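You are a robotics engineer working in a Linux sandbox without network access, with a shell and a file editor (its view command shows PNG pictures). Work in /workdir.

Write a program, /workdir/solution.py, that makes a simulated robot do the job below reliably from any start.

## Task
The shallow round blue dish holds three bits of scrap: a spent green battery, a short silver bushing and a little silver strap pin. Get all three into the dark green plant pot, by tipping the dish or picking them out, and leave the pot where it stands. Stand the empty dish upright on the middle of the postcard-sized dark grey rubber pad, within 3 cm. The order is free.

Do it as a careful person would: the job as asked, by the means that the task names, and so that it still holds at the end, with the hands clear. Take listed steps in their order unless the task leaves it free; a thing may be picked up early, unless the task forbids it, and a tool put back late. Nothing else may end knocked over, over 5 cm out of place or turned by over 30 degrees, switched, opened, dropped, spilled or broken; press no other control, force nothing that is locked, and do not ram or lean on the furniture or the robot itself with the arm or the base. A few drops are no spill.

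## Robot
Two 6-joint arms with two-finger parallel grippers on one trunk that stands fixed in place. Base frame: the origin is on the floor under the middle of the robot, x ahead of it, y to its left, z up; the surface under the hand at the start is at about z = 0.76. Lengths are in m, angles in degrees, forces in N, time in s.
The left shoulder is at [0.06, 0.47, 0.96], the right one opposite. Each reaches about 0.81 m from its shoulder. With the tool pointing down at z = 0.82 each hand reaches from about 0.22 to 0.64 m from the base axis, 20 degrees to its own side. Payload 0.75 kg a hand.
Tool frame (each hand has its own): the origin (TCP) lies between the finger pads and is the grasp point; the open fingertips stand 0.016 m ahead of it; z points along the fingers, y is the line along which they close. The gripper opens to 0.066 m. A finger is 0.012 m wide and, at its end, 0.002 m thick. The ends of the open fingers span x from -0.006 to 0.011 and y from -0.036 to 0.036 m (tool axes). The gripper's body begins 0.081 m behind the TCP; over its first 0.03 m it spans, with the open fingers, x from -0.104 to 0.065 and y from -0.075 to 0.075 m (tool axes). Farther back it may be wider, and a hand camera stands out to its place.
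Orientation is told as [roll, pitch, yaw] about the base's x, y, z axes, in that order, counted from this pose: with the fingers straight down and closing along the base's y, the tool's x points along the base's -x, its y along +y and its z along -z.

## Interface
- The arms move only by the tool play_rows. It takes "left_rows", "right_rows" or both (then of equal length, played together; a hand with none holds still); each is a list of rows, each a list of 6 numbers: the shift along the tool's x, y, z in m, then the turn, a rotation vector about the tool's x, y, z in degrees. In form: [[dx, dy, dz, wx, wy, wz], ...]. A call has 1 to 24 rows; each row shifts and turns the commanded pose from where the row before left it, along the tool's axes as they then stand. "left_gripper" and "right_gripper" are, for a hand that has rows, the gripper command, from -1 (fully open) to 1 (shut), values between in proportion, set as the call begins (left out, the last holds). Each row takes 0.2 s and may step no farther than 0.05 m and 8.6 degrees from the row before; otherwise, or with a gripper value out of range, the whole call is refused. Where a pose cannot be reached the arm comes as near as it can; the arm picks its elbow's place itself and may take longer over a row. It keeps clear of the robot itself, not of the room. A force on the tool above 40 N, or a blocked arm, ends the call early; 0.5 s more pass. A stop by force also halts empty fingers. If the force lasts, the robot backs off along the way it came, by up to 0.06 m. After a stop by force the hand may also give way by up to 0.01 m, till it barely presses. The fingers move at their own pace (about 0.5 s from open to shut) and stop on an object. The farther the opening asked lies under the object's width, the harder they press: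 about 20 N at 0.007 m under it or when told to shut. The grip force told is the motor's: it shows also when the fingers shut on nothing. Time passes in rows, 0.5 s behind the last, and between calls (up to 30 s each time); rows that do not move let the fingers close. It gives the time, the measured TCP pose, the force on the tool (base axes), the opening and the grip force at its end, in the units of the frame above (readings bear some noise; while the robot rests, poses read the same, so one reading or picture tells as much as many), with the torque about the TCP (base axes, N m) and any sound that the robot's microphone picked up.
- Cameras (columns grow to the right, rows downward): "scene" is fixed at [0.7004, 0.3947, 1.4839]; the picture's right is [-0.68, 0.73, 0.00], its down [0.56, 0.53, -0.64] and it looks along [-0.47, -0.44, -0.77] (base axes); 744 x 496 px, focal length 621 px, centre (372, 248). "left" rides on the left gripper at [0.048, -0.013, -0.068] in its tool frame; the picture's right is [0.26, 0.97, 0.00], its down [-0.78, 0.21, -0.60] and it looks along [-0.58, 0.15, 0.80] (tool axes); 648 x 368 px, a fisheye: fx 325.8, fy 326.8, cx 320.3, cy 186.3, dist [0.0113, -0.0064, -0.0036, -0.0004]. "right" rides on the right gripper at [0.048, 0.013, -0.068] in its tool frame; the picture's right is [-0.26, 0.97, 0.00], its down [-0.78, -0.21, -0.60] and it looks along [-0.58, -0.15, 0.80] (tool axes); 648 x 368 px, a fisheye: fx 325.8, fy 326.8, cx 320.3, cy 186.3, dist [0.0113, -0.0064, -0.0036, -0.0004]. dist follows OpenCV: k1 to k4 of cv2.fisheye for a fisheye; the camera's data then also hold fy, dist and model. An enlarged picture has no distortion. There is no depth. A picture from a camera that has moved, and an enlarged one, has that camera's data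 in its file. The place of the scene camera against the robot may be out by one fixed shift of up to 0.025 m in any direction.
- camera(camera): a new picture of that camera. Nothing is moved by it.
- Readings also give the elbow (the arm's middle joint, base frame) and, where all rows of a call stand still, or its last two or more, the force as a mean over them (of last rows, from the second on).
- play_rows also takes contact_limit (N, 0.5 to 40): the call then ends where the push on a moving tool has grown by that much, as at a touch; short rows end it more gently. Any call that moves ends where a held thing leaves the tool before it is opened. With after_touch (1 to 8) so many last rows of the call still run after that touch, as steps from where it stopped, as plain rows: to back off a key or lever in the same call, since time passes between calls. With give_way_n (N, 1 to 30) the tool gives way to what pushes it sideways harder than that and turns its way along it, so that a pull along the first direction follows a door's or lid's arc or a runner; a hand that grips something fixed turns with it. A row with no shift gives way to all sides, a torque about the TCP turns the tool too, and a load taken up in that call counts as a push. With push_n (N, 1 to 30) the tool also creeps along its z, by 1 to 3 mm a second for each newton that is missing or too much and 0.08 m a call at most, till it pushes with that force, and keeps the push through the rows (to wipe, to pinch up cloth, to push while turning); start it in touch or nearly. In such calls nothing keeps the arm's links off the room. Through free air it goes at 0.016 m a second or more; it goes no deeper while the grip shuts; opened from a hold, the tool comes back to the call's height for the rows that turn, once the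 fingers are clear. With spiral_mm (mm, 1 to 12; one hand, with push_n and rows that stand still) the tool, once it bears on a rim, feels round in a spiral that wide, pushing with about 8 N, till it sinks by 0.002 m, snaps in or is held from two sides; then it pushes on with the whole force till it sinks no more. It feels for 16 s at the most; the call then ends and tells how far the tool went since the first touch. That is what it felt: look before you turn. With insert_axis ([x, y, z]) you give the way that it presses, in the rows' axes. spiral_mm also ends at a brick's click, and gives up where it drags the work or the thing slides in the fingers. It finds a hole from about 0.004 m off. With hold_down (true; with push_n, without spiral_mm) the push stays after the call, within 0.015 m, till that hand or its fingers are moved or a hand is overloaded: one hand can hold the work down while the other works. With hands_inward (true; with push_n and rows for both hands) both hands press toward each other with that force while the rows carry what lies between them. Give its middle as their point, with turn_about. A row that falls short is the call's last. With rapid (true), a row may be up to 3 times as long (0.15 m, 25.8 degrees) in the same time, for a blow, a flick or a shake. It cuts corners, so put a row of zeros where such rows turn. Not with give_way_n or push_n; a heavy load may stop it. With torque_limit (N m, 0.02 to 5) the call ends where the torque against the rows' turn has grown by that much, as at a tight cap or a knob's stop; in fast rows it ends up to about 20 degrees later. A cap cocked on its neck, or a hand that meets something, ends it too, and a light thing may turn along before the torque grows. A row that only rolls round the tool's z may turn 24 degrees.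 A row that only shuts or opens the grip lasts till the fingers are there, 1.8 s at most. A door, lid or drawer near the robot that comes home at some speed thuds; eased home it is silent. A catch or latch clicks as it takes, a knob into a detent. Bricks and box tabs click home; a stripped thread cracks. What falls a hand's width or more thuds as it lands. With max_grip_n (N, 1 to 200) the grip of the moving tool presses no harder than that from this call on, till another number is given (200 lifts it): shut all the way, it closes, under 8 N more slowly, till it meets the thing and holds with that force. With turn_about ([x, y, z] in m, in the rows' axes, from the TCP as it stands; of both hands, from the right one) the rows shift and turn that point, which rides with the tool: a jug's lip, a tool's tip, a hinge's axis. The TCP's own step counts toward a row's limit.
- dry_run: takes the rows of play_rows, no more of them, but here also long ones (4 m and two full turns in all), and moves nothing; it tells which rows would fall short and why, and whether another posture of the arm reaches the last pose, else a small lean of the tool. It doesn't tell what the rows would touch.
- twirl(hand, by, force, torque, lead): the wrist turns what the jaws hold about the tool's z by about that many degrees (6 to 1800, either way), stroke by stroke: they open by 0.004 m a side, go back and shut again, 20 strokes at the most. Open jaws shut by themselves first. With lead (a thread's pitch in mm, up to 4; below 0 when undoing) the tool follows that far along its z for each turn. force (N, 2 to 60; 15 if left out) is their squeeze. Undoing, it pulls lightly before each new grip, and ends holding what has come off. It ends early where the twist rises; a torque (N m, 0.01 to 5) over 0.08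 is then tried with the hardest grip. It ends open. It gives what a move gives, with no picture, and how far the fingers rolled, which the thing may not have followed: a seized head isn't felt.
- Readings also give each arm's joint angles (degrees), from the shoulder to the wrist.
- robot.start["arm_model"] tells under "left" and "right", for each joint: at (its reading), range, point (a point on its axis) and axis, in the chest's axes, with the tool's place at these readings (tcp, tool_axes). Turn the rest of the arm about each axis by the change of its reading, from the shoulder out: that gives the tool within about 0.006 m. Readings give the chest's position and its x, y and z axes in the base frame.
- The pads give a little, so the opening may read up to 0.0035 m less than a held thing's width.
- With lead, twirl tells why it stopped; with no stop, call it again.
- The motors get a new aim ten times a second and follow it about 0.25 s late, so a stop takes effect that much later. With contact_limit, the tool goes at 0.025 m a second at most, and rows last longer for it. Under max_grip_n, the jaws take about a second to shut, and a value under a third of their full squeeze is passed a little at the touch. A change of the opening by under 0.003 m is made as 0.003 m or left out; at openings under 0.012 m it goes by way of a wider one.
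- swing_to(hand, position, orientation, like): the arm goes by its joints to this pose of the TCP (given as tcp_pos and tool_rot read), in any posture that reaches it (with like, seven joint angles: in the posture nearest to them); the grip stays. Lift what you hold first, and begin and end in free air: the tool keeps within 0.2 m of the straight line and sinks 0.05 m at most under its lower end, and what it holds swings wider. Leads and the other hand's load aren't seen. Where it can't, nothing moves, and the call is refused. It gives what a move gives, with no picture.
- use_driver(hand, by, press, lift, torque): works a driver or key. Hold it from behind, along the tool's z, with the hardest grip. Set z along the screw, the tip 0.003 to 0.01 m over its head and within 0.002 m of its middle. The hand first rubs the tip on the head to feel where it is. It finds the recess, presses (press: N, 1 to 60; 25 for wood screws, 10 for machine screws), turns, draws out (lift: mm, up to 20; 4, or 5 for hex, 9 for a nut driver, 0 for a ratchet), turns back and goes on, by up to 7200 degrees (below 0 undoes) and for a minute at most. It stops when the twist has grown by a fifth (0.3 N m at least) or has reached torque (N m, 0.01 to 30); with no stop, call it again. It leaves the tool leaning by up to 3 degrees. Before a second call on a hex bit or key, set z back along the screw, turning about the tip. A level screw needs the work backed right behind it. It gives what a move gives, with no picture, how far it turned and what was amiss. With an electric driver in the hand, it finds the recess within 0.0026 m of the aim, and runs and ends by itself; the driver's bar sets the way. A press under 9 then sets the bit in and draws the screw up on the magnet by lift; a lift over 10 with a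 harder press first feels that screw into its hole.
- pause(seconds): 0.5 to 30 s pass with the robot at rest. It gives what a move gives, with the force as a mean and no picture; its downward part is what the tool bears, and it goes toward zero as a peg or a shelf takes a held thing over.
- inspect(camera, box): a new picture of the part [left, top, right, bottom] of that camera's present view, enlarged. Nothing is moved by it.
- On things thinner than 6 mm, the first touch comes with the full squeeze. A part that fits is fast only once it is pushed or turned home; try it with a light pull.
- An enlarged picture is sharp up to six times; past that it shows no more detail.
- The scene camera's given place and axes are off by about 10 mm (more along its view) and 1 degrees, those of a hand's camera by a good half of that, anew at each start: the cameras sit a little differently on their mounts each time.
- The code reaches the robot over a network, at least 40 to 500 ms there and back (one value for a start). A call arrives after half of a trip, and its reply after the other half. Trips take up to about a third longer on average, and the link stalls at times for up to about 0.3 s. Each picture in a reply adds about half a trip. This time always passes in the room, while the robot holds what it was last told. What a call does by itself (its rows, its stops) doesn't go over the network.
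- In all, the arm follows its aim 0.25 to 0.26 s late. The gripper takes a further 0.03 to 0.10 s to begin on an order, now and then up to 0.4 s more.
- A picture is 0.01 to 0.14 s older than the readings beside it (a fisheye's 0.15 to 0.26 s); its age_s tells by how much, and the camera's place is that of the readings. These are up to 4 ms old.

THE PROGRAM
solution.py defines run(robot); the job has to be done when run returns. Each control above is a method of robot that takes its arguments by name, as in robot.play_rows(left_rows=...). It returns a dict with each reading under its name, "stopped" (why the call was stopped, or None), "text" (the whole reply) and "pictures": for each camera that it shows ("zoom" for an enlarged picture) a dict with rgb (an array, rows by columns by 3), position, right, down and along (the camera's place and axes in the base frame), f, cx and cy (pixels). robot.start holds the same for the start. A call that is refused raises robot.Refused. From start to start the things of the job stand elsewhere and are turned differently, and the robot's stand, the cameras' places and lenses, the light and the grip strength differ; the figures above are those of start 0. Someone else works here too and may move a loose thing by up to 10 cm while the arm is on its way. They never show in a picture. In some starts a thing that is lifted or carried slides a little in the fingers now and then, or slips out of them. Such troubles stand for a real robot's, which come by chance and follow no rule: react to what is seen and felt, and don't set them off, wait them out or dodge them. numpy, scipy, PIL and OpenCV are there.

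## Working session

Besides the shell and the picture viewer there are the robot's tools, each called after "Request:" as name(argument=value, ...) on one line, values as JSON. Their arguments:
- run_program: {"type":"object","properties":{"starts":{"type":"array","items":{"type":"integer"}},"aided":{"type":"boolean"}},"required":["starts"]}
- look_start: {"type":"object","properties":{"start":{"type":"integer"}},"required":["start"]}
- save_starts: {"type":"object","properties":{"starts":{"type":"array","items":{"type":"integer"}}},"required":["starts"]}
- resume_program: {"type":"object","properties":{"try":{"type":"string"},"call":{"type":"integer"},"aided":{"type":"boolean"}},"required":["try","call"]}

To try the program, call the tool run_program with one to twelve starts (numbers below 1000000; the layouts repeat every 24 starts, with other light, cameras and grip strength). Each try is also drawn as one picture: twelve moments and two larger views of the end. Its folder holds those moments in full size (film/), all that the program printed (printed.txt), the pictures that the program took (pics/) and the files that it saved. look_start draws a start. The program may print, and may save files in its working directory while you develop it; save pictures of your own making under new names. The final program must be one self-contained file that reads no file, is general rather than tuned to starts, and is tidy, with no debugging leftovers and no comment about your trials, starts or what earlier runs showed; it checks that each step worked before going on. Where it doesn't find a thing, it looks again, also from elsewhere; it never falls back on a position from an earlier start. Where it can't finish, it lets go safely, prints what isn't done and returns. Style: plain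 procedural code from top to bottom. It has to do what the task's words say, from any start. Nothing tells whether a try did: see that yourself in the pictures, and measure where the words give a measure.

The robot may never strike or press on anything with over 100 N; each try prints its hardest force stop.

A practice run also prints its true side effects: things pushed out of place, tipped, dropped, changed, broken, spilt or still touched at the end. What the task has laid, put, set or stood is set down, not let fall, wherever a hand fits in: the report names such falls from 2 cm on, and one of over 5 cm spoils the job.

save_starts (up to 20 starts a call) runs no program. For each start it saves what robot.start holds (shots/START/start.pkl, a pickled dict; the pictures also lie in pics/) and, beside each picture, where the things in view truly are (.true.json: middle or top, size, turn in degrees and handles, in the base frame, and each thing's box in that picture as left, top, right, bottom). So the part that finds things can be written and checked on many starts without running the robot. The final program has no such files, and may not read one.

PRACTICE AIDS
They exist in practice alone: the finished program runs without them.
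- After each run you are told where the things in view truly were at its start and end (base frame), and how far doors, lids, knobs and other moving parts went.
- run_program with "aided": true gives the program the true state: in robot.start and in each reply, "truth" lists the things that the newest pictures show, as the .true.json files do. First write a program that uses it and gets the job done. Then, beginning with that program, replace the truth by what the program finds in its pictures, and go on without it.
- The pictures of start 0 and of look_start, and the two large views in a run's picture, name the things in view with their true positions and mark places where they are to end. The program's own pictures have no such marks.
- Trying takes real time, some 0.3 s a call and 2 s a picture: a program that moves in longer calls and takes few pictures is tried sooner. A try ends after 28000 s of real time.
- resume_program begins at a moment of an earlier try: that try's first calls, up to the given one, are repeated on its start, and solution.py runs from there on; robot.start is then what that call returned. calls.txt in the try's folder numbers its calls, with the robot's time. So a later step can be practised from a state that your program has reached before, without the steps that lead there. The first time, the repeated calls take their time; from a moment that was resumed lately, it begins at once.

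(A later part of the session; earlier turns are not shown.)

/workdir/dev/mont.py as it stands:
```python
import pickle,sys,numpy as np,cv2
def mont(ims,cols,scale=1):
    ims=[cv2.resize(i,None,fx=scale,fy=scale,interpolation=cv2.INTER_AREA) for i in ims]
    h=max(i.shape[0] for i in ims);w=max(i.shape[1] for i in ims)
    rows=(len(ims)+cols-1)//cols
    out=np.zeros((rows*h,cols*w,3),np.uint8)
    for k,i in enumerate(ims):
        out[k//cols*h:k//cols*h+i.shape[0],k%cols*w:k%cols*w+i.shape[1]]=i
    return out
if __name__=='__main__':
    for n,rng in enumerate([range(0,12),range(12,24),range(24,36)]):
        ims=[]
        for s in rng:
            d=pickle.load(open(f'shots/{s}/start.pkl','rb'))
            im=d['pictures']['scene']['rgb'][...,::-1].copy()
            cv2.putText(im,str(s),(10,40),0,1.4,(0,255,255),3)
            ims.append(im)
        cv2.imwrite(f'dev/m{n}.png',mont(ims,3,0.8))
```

View /workdir/dev/a.png

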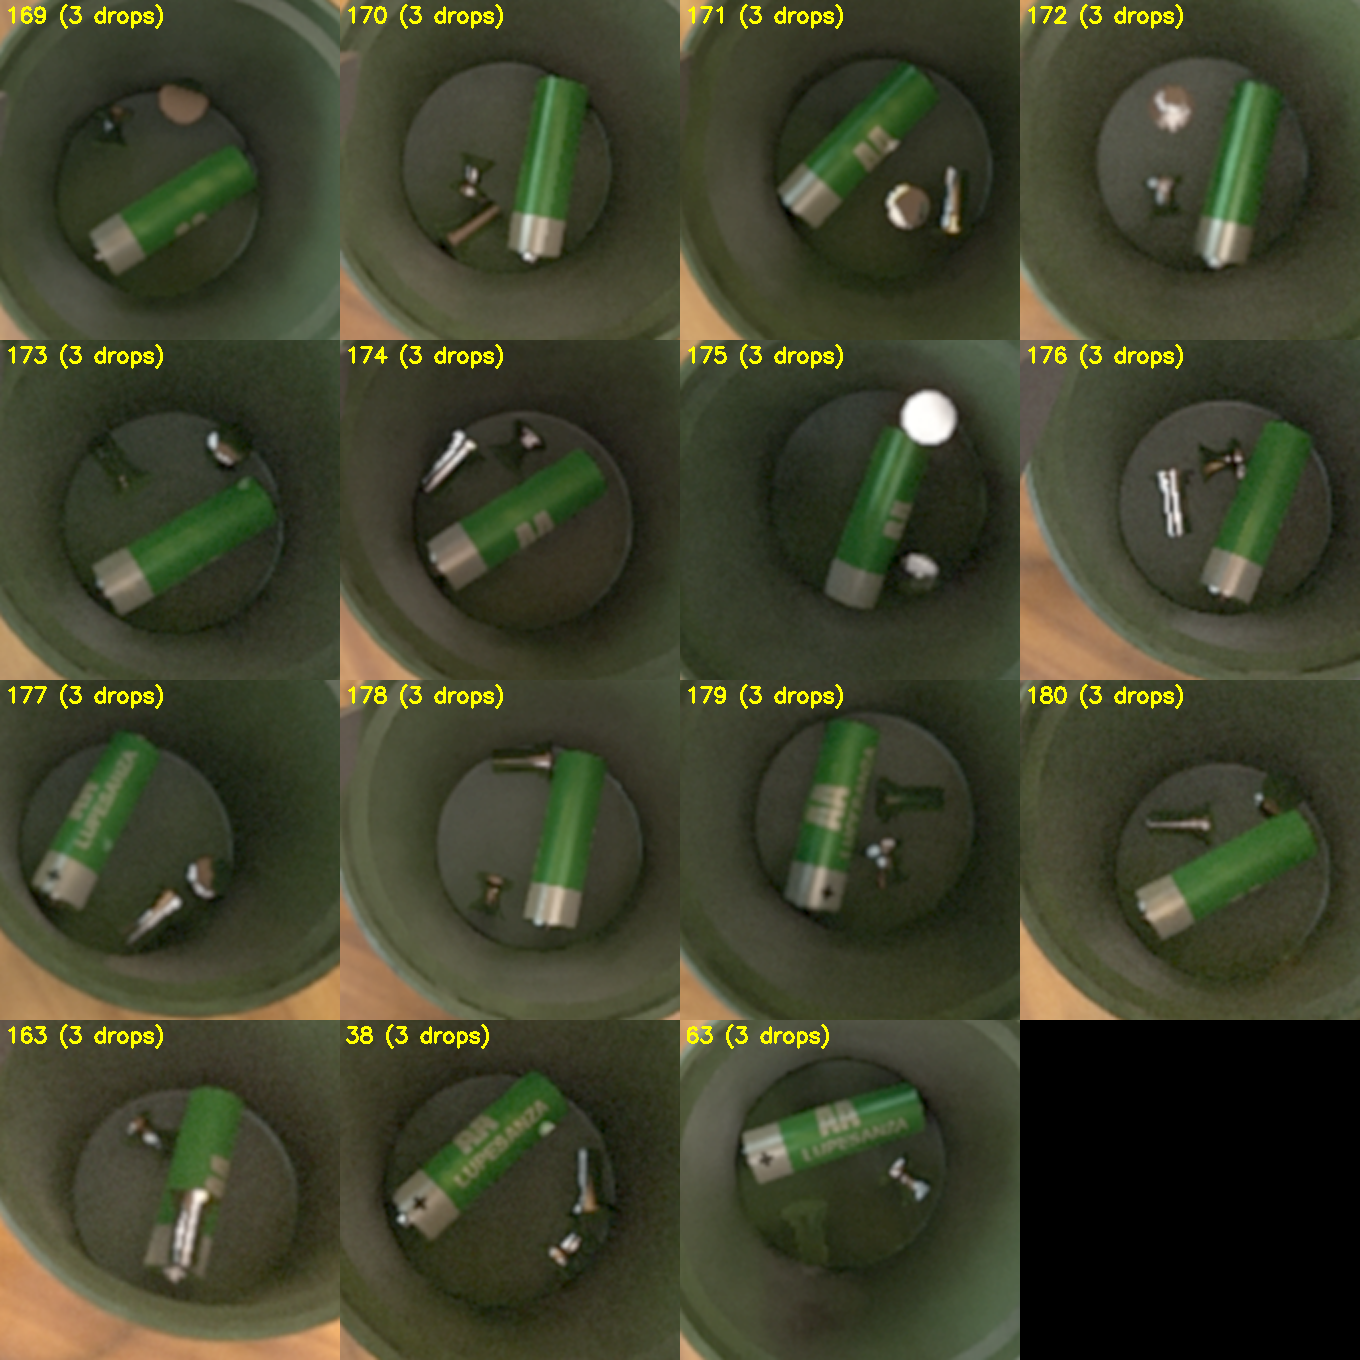

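View /workdir/dev/b.png

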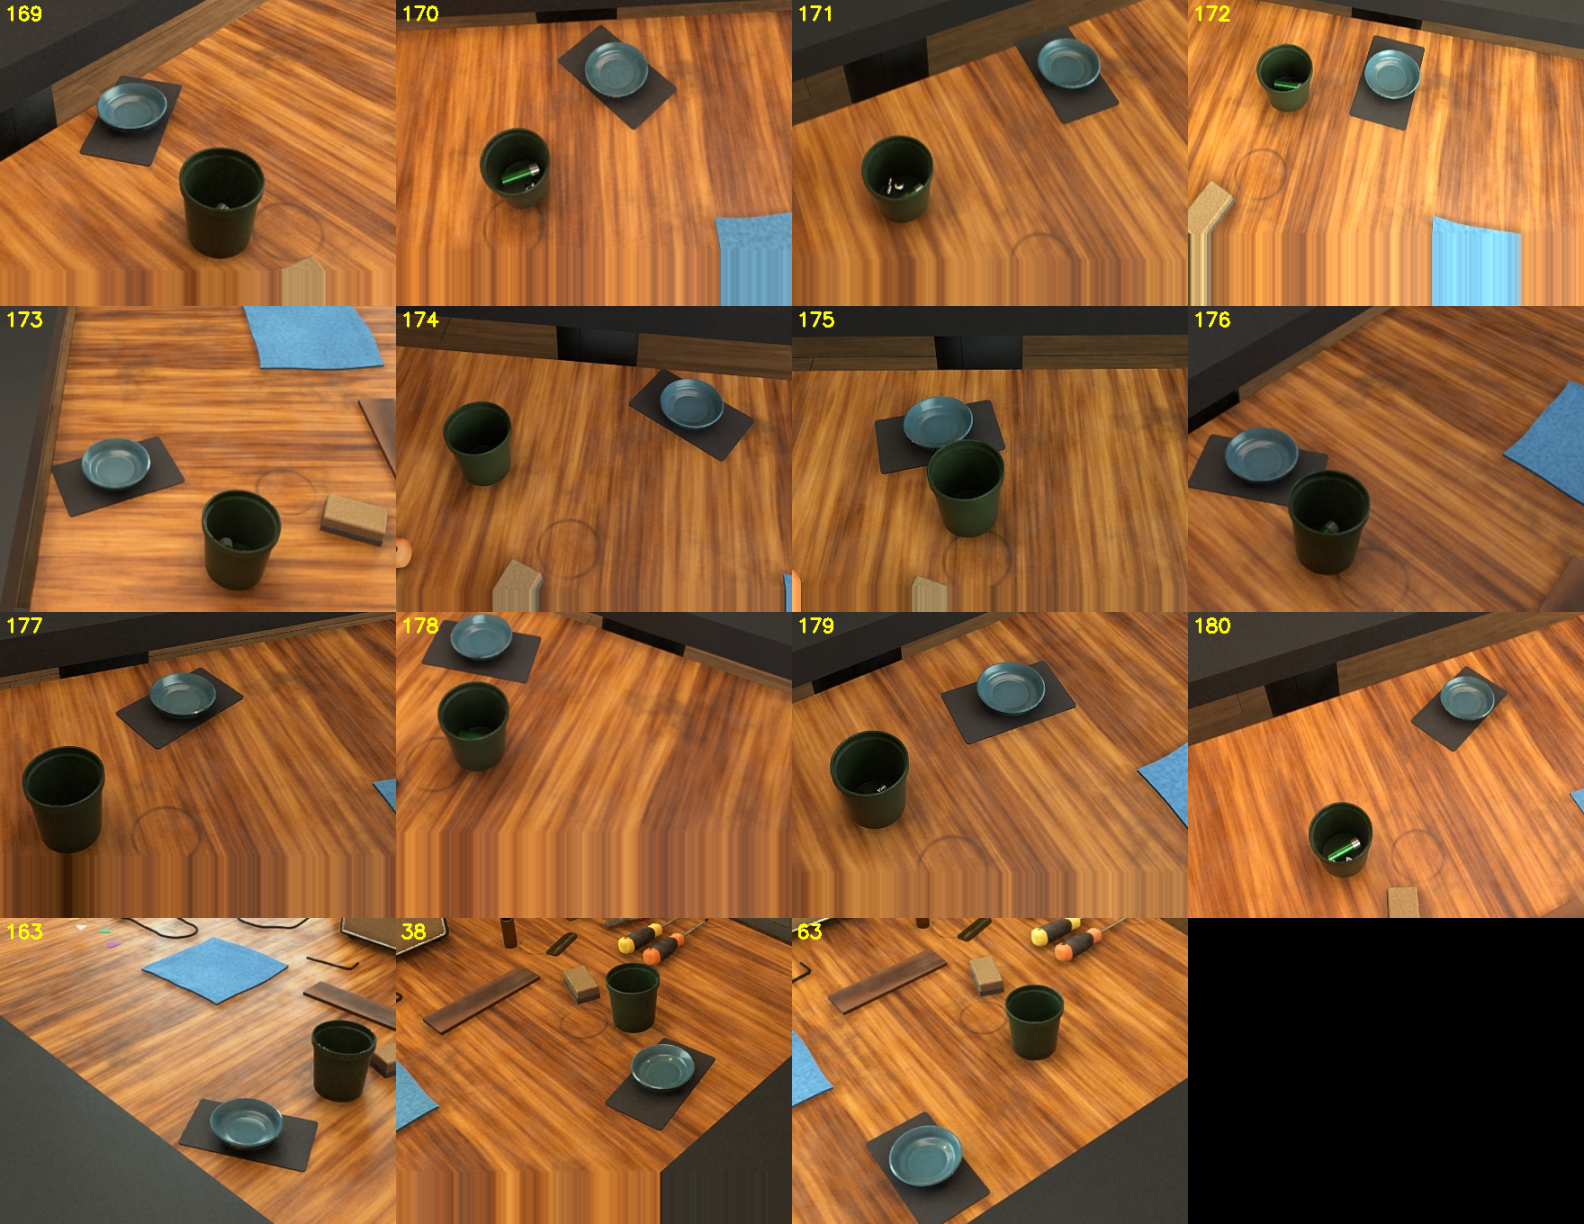

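View /workdir/dev/c.png

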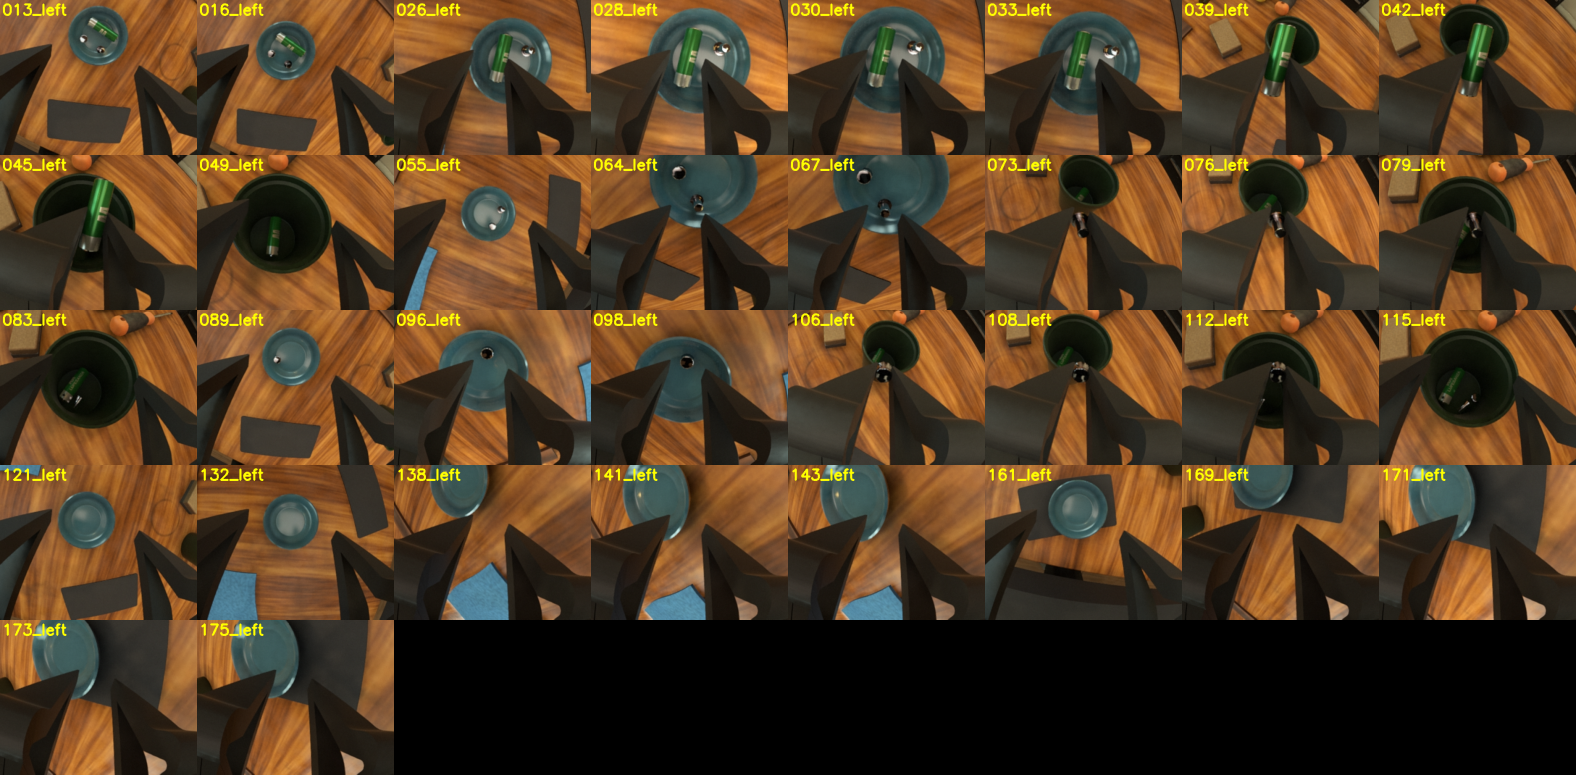

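Request:
run_program(starts=[1181,2182,3183,4184,5185,6186,7187,8188,9189,10190,11191,12192])

```text
start 1181: the program ran to its end; ended at 252 s after 118 calls; force stops 0; side effects: none; picture: runs/036_start1181/film.png
truly, at the start (base frame, m): aa battery middle [0.462, 0.13, 0.774], turned -90.0 degrees; plant pot middle [0.42, -0.138, 0.803], turned 167.0 degrees; tuner bushing middle [0.434, 0.114, 0.775], turned -90.0 degrees; strap pin middle [0.434, 0.146, 0.772], turned -90.0 degrees; pick dish middle [0.45, 0.13, 0.772], turned -90.0 degrees; parts pad middle [0.281, 0.002, 0.761], turned 22.0 degrees; sanding block middle [0.57, -0.08, 0.773], turned -20.0 degrees; cross screwdriver middle [0.55, -0.31, 0.775], turned -82.0 degrees; flat screwdriver middle [0.605, -0.31, 0.775], turned -86.0 degrees; buffing cloth middle [0.603, 0.328, 0.763], its own corners [[0.496, 0.424, 0.763], [0.504, 0.228, 0.763], [0.703, 0.235, 0.763], [0.695, 0.432, 0.763]], 100% lying open
truly, at the end (base frame, m): plant pot middle [0.42, -0.138, 0.803], turned 167.0 degrees; pick dish middle [0.283, 0.002, 0.774], turned -113.0 degrees; parts pad middle [0.281, 0.002, 0.761], turned 22.0 degrees; cross screwdriver middle [0.55, -0.31, 0.775], turned -82.0 degrees; flat screwdriver middle [0.605, -0.31, 0.775], turned -86.0 degrees

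start 2182: the program ran to its end; ended at 237 s after 127 calls; force stops 0; side effects: none; picture: runs/036_start2182/film.png
truly, at the start (base frame, m): aa battery middle [0.512, 0.18, 0.774], turned -90.0 degrees; plant pot middle [0.496, -0.108, 0.803], turned 6.0 degrees; tuner bushing middle [0.484, 0.164, 0.775], turned -90.0 degrees; strap pin middle [0.484, 0.196, 0.772], turned -90.0 degrees; pick dish middle [0.5, 0.18, 0.772], turned -90.0 degrees; parts pad middle [0.323, -0.008, 0.761], turned 170.0 degrees; sanding block middle [0.62, -0.03, 0.773], turned -20.0 degrees; cross screwdriver middle [0.6, -0.26, 0.775], turned -82.0 degrees; flat screwdriver middle [0.655, -0.26, 0.775], turned -86.0 degrees
truly, at the end (base frame, m): plant pot middle [0.495, -0.108, 0.803], turned 6.0 degrees; tuner bushing middle [0.469, -0.111, 0.773], turned 0.0 degrees; pick dish middle [0.329, -0.01, 0.774], turned -113.0 degrees; parts pad middle [0.323, -0.008, 0.761], turned 170.0 degrees
truly, parts that move: polisher switch turns from -24 (shut) to 24 (open) degrees: -24 at the start, -24 to -24 on the way, -24 at the end

start 3183: the program ran to its end; ended at 245 s after 119 calls; force stops 0; side effects: none; picture: runs/036_start3183/film.png
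truly, at the start (base frame, m): aa battery middle [0.462, 0.13, 0.774], turned -90.0 degrees; plant pot middle [0.401, -0.05, 0.803], turned 175.0 degrees; tuner bushing middle [0.434, 0.114, 0.775], turned -90.0 degrees; strap pin middle [0.434, 0.146, 0.772], turned -90.0 degrees; pick dish middle [0.45, 0.13, 0.772], turned -90.0 degrees; parts pad middle [0.311, 0.192, 0.761], turned 179.0 degrees; sanding block middle [0.57, -0.08, 0.773], turned -20.0 degrees; cross screwdriver middle [0.55, -0.31, 0.775], turned -82.0 degrees; rosewood blank middle [0.67, 0.05, 0.763], turned -87.0 degrees; buffing cloth middle [0.603, 0.328, 0.763], its own corners [[0.496, 0.424, 0.763], [0.504, 0.228, 0.763], [0.703, 0.235, 0.763], [0.695, 0.432, 0.763]], 100% lying open; flat screwdriver middle [0.605, -0.31, 0.775], turned -86.0 degrees
truly, at the end (base frame, m): plant pot middle [0.401, -0.05, 0.803], turned 175.0 degrees; tuner bushing middle [0.385, -0.054, 0.769], turned -83.0 degrees; strap pin middle [0.378, -0.043, 0.769], turned 82.0 degrees; pick dish middle [0.314, 0.187, 0.774], turned -121.0 degrees; parts pad middle [0.311, 0.192, 0.761], turned 179.0 degrees; guitar pick middle [0.531, 0.558, 0.761], turned 60.0 degrees; cross screwdriver middle [0.55, -0.31, 0.775], turned -82.0 degrees; buffing cloth middle [0.603, 0.328, 0.763], its own corners [[0.496, 0.424, 0.763], [0.504, 0.228, 0.763], [0.703, 0.235, 0.763], [0.695, 0.432, 0.763]], 100% lying open; flat screwdriver middle [0.605, -0.31, 0.775], turned -86.0 degrees

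start 4184: the program ran to its end; ended at 230 s after 120 calls; force stops 0; side effects: none; picture: runs/036_start4184/film.png
truly, at the start (base frame, m): aa battery middle [0.462, 0.03, 0.774], turned -90.0 degrees; plant pot middle [0.44, -0.135, 0.803], turned -1.0 degrees; tuner bushing middle [0.434, 0.014, 0.775], turned -90.0 degrees; strap pin middle [0.434, 0.046, 0.772], turned -90.0 degrees; pick dish middle [0.45, 0.03, 0.772], turned -90.0 degrees; parts pad middle [0.305, -0.11, 0.761], turned 32.0 degrees; buffing cloth middle [0.603, 0.228, 0.763], its own corners [[0.496, 0.325, 0.763], [0.504, 0.128, 0.763], [0.703, 0.135, 0.763], [0.695, 0.332, 0.763]], 100% lying open; sanding block middle [0.57, -0.18, 0.773], turned -20.0 degrees
truly, at the end (base frame, m): plant pot middle [0.441, -0.134, 0.803], turned -1.0 degrees; pick dish middle [0.304, -0.105, 0.774], turned -115.0 degrees; parts pad middle [0.305, -0.11, 0.761], turned 32.0 degrees; cross screwdriver middle [0.55, -0.41, 0.775], turned -82.0 degrees; flat screwdriver middle [0.605, -0.41, 0.775], turned -86.0 degrees

start 5185: the program ran to its end; ended at 224 s after 117 calls; force stops 0; side effects: none; picture: runs/036_start5185/film.png
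truly, at the start (base frame, m): aa battery middle [0.512, 0.18, 0.774], turned -90.0 degrees; plant pot middle [0.498, -0.026, 0.803], turned -157.0 degrees; tuner bushing middle [0.484, 0.164, 0.775], turned -90.0 degrees; strap pin middle [0.484, 0.196, 0.772], turned -90.0 degrees; pick dish middle [0.5, 0.18, 0.772], turned -90.0 degrees; parts pad middle [0.299, 0.034, 0.761], turned 120.0 degrees; sanding block middle [0.62, -0.03, 0.773], turned -20.0 degrees; cross screwdriver middle [0.6, -0.26, 0.775], turned -82.0 degrees; flat screwdriver middle [0.655, -0.26, 0.775], turned -86.0 degrees
truly, at the end (base frame, m): plant pot middle [0.499, -0.028, 0.803], turned -156.0 degrees; pick dish middle [0.301, 0.03, 0.774], turned -152.0 degrees; parts pad middle [0.299, 0.034, 0.761], turned 120.0 degrees

start 6186: the program ran to its end; ended at 242 s after 126 calls; force stops 0; side effects: none; picture: runs/036_start6186/film.png
truly, at the start (base frame, m): aa battery middle [0.512, 0.18, 0.774], turned -90.0 degrees; plant pot middle [0.456, -0.062, 0.803], turned 80.0 degrees; tuner bushing middle [0.484, 0.164, 0.775], turned -90.0 degrees; strap pin middle [0.484, 0.196, 0.772], turned -90.0 degrees; pick dish middle [0.5, 0.18, 0.772], turned -90.0 degrees; parts pad middle [0.317, 0.023, 0.761], turned 22.0 degrees; sanding block middle [0.62, -0.03, 0.773], turned -20.0 degrees; cross screwdriver middle [0.6, -0.26, 0.775], turned -82.0 degrees; flat screwdriver middle [0.655, -0.26, 0.775], turned -86.0 degrees
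truly, at the end (base frame, m): aa battery middle [0.446, -0.066, 0.771], turned -66.0 degrees; plant pot middle [0.456, -0.062, 0.803], turned 80.0 degrees; pick dish middle [0.313, 0.017, 0.774], turned -148.0 degrees; parts pad middle [0.317, 0.023, 0.761], turned 22.0 degrees

start 7187: the program ran to its end; ended at 204 s after 119 calls; force stops 0; side effects: none; picture: runs/036_start7187/film.png
truly, at the start (base frame, m): aa battery middle [0.462, 0.08, 0.774], turned -90.0 degrees; plant pot middle [0.388, -0.112, 0.803], turned -155.0 degrees; tuner bushing middle [0.434, 0.064, 0.775], turned -90.0 degrees; strap pin middle [0.434, 0.096, 0.772], turned -90.0 degrees; pick dish middle [0.45, 0.08, 0.772], turned -90.0 degrees; parts pad middle [0.332, 0.104, 0.761], turned 83.0 degrees; buffing cloth middle [0.603, 0.278, 0.763], its own corners [[0.496, 0.375, 0.763], [0.504, 0.178, 0.763], [0.703, 0.185, 0.763], [0.695, 0.382, 0.763]], 100% lying open; sanding block middle [0.57, -0.13, 0.773], turned -20.0 degrees
truly, at the end (base frame, m): aa battery middle [0.385, -0.115, 0.771], turned -82.0 degrees; plant pot middle [0.389, -0.115, 0.803], turned -155.0 degrees; pick dish middle [0.332, 0.11, 0.774], turned -128.0 degrees; parts pad middle [0.332, 0.104, 0.761], turned 83.0 degrees; guitar pick middle [0.531, 0.508, 0.761], turned 60.0 degrees; cross screwdriver middle [0.55, -0.36, 0.775], turned -82.0 degrees; flat screwdriver middle [0.605, -0.36, 0.775], turned -86.0 degrees; buffing cloth middle [0.603, 0.278, 0.763], its own corners [[0.496, 0.375, 0.763], [0.504, 0.178, 0.763], [0.703, 0.185, 0.763], [0.695, 0.382, 0.763]], 100% lying open

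start 8188: the program ran to its end; ended at 259 s after 117 calls; force stops 0; side effects: none; picture: runs/036_start8188/film.png
truly, at the start (base frame, m): aa battery middle [0.462, 0.03, 0.774], turned -90.0 degrees; plant pot middle [0.365, -0.119, 0.803], turned -134.0 degrees; tuner bushing middle [0.434, 0.014, 0.775], turned -90.0 degrees; strap pin middle [0.434, 0.046, 0.772], turned -90.0 degrees; pick dish middle [0.45, 0.03, 0.772], turned -90.0 degrees; parts pad middle [0.304, 0.033, 0.761], turned 176.0 degrees; sanding block middle [0.57, -0.18, 0.773], turned -20.0 degrees; buffing cloth middle [0.603, 0.228, 0.763], its own corners [[0.496, 0.325, 0.763], [0.504, 0.128, 0.763], [0.703, 0.135, 0.763], [0.695, 0.332, 0.763]], 100% lying open
truly, at the end (base frame, m): plant pot middle [0.365, -0.12, 0.803], turned -134.0 degrees; tuner bushing middle [0.353, -0.14, 0.769], turned -106.0 degrees; pick dish middle [0.306, 0.039, 0.774], turned -134.0 degrees; parts pad middle [0.304, 0.033, 0.761], turned 176.0 degrees; cross screwdriver middle [0.55, -0.41, 0.775], turned -82.0 degrees; flat screwdriver middle [0.605, -0.41, 0.775], turned -86.0 degrees

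start 9189: the program ran to its end; ended at 236 s after 124 calls; force stops 0; side effects: none; picture: runs/036_start9189/film.png
truly, at the start (base frame, m): aa battery middle [0.462, 0.03, 0.774], turned -90.0 degrees; plant pot middle [0.4, -0.089, 0.803], turned -137.0 degrees; tuner bushing middle [0.434, 0.014, 0.775], turned -90.0 degrees; strap pin middle [0.434, 0.046, 0.772], turned -90.0 degrees; pick dish middle [0.45, 0.03, 0.772], turned -90.0 degrees; parts pad middle [0.286, 0.057, 0.761], turned 20.0 degrees; sanding block middle [0.57, -0.18, 0.773], turned -20.0 degrees; rosewood blank middle [0.67, -0.05, 0.763], turned -87.0 degrees; cross screwdriver middle [0.55, -0.41, 0.775], turned -82.0 degrees
truly, at the end (base frame, m): plant pot middle [0.4, -0.091, 0.803], turned -136.0 degrees; pick dish middle [0.286, 0.056, 0.774], turned -133.0 degrees; parts pad middle [0.286, 0.057, 0.761], turned 20.0 degrees; cross screwdriver middle [0.55, -0.41, 0.775], turned -82.0 degrees; flat screwdriver middle [0.605, -0.41, 0.775], turned -86.0 degrees

start 10190: the program ran to its end; ended at 264 s after 120 calls; force stops 0; side effects: none; picture: runs/036_start10190/film.png
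truly, at the start (base frame, m): aa battery middle [0.462, 0.13, 0.774], turned -90.0 degrees; plant pot middle [0.447, -0.084, 0.803], turned -37.0 degrees; tuner bushing middle [0.434, 0.114, 0.775], turned -90.0 degrees; strap pin middle [0.434, 0.146, 0.772], turned -90.0 degrees; pick dish middle [0.45, 0.13, 0.772], turned -90.0 degrees; parts pad middle [0.32, -0.019, 0.761], turned -78.0 degrees; sanding block middle [0.57, -0.08, 0.773], turned -20.0 degrees; buffing cloth middle [0.603, 0.328, 0.763], its own corners [[0.496, 0.424, 0.763], [0.504, 0.228, 0.763], [0.703, 0.235, 0.763], [0.695, 0.432, 0.763]], 100% lying open; cross screwdriver middle [0.55, -0.31, 0.775], turned -82.0 degrees; flat screwdriver middle [0.605, -0.31, 0.775], turned -86.0 degrees; rosewood blank middle [0.67, 0.05, 0.763], turned -87.0 degrees
truly, at the end (base frame, m): plant pot middle [0.447, -0.084, 0.803], turned -37.0 degrees; pick dish middle [0.322, -0.02, 0.774], turned -108.0 degrees; parts pad middle [0.32, -0.019, 0.761], turned -78.0 degrees; cross screwdriver middle [0.55, -0.31, 0.775], turned -82.0 degrees; buffing cloth middle [0.603, 0.328, 0.763], its own corners [[0.496, 0.424, 0.763], [0.504, 0.228, 0.763], [0.703, 0.235, 0.763], [0.695, 0.432, 0.763]], 100% lying open; flat screwdriver middle [0.605, -0.31, 0.775], turned -86.0 degrees

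start 11191: the program ran to its end; ended at 231 s after 119 calls; force stops 0; side effects: none; picture: runs/036_start11191/film.png
truly, at the start (base frame, m): aa battery middle [0.512, 0.18, 0.774], turned -90.0 degrees; plant pot middle [0.491, 0.014, 0.803], turned 156.0 degrees; tuner bushing middle [0.484, 0.164, 0.775], turned -90.0 degrees; strap pin middle [0.484, 0.196, 0.772], turned -90.0 degrees; pick dish middle [0.5, 0.18, 0.772], turned -90.0 degrees; parts pad middle [0.369, -0.033, 0.761], turned -76.0 degrees; sanding block middle [0.62, -0.03, 0.773], turned -20.0 degrees; cross screwdriver middle [0.6, -0.26, 0.775], turned -82.0 degrees; flat screwdriver middle [0.655, -0.26, 0.775], turned -86.0 degrees
truly, at the end (base frame, m): aa battery middle [0.5, 0.018, 0.771], turned -59.0 degrees; plant pot middle [0.49, 0.013, 0.803], turned 157.0 degrees; pick dish middle [0.361, -0.03, 0.774], turned -85.0 degrees; parts pad middle [0.369, -0.033, 0.761], turned -76.0 degrees

start 12192: the program ran to its end; ended at 226 s after 124 calls; force stops 0; side effects: none; picture: runs/036_start12192/film.png
truly, at the start (base frame, m): aa battery middle [0.512, 0.18, 0.774], turned -90.0 degrees; plant pot middle [0.47, -0.097, 0.803], turned 5.0 degrees; tuner bushing middle [0.484, 0.164, 0.775], turned -90.0 degrees; strap pin middle [0.484, 0.196, 0.772], turned -90.0 degrees; pick dish middle [0.5, 0.18, 0.772], turned -90.0 degrees; parts pad middle [0.288, 0.084, 0.761], turned 107.0 degrees; sanding block middle [0.62, -0.03, 0.773], turned -20.0 degrees
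truly, at the end (base frame, m): aa battery middle [0.47, -0.097, 0.771], turned -84.0 degrees; plant pot middle [0.47, -0.098, 0.803], turned 5.0 degrees; pick dish middle [0.293, 0.091, 0.774], turned -152.0 degrees; parts pad middle [0.288, 0.084, 0.761], turned 107.0 degrees
```

```bash
cd /workdir && cat runs/036*/printed.txt; python dev/chk.py runs/036_start* ; python dev/t_tilt.py runs/036_start* | awk '{print $3,$NF}' | tr '\n' ' '; cmp solution.py runs/036_start1181/solution.py && echo same
```

```text
036_start3183 0.3 036_start11191 1.5 036_start6186 0.4 036_start9189 2.1 036_start5185 2.2 036_start8188 1.4 036_start10190 0.2 036_start7187 3.0 036_start12192 0.5 036_start4184 1.0 036_start1181 0.2 036_start2182 0.8 same
```

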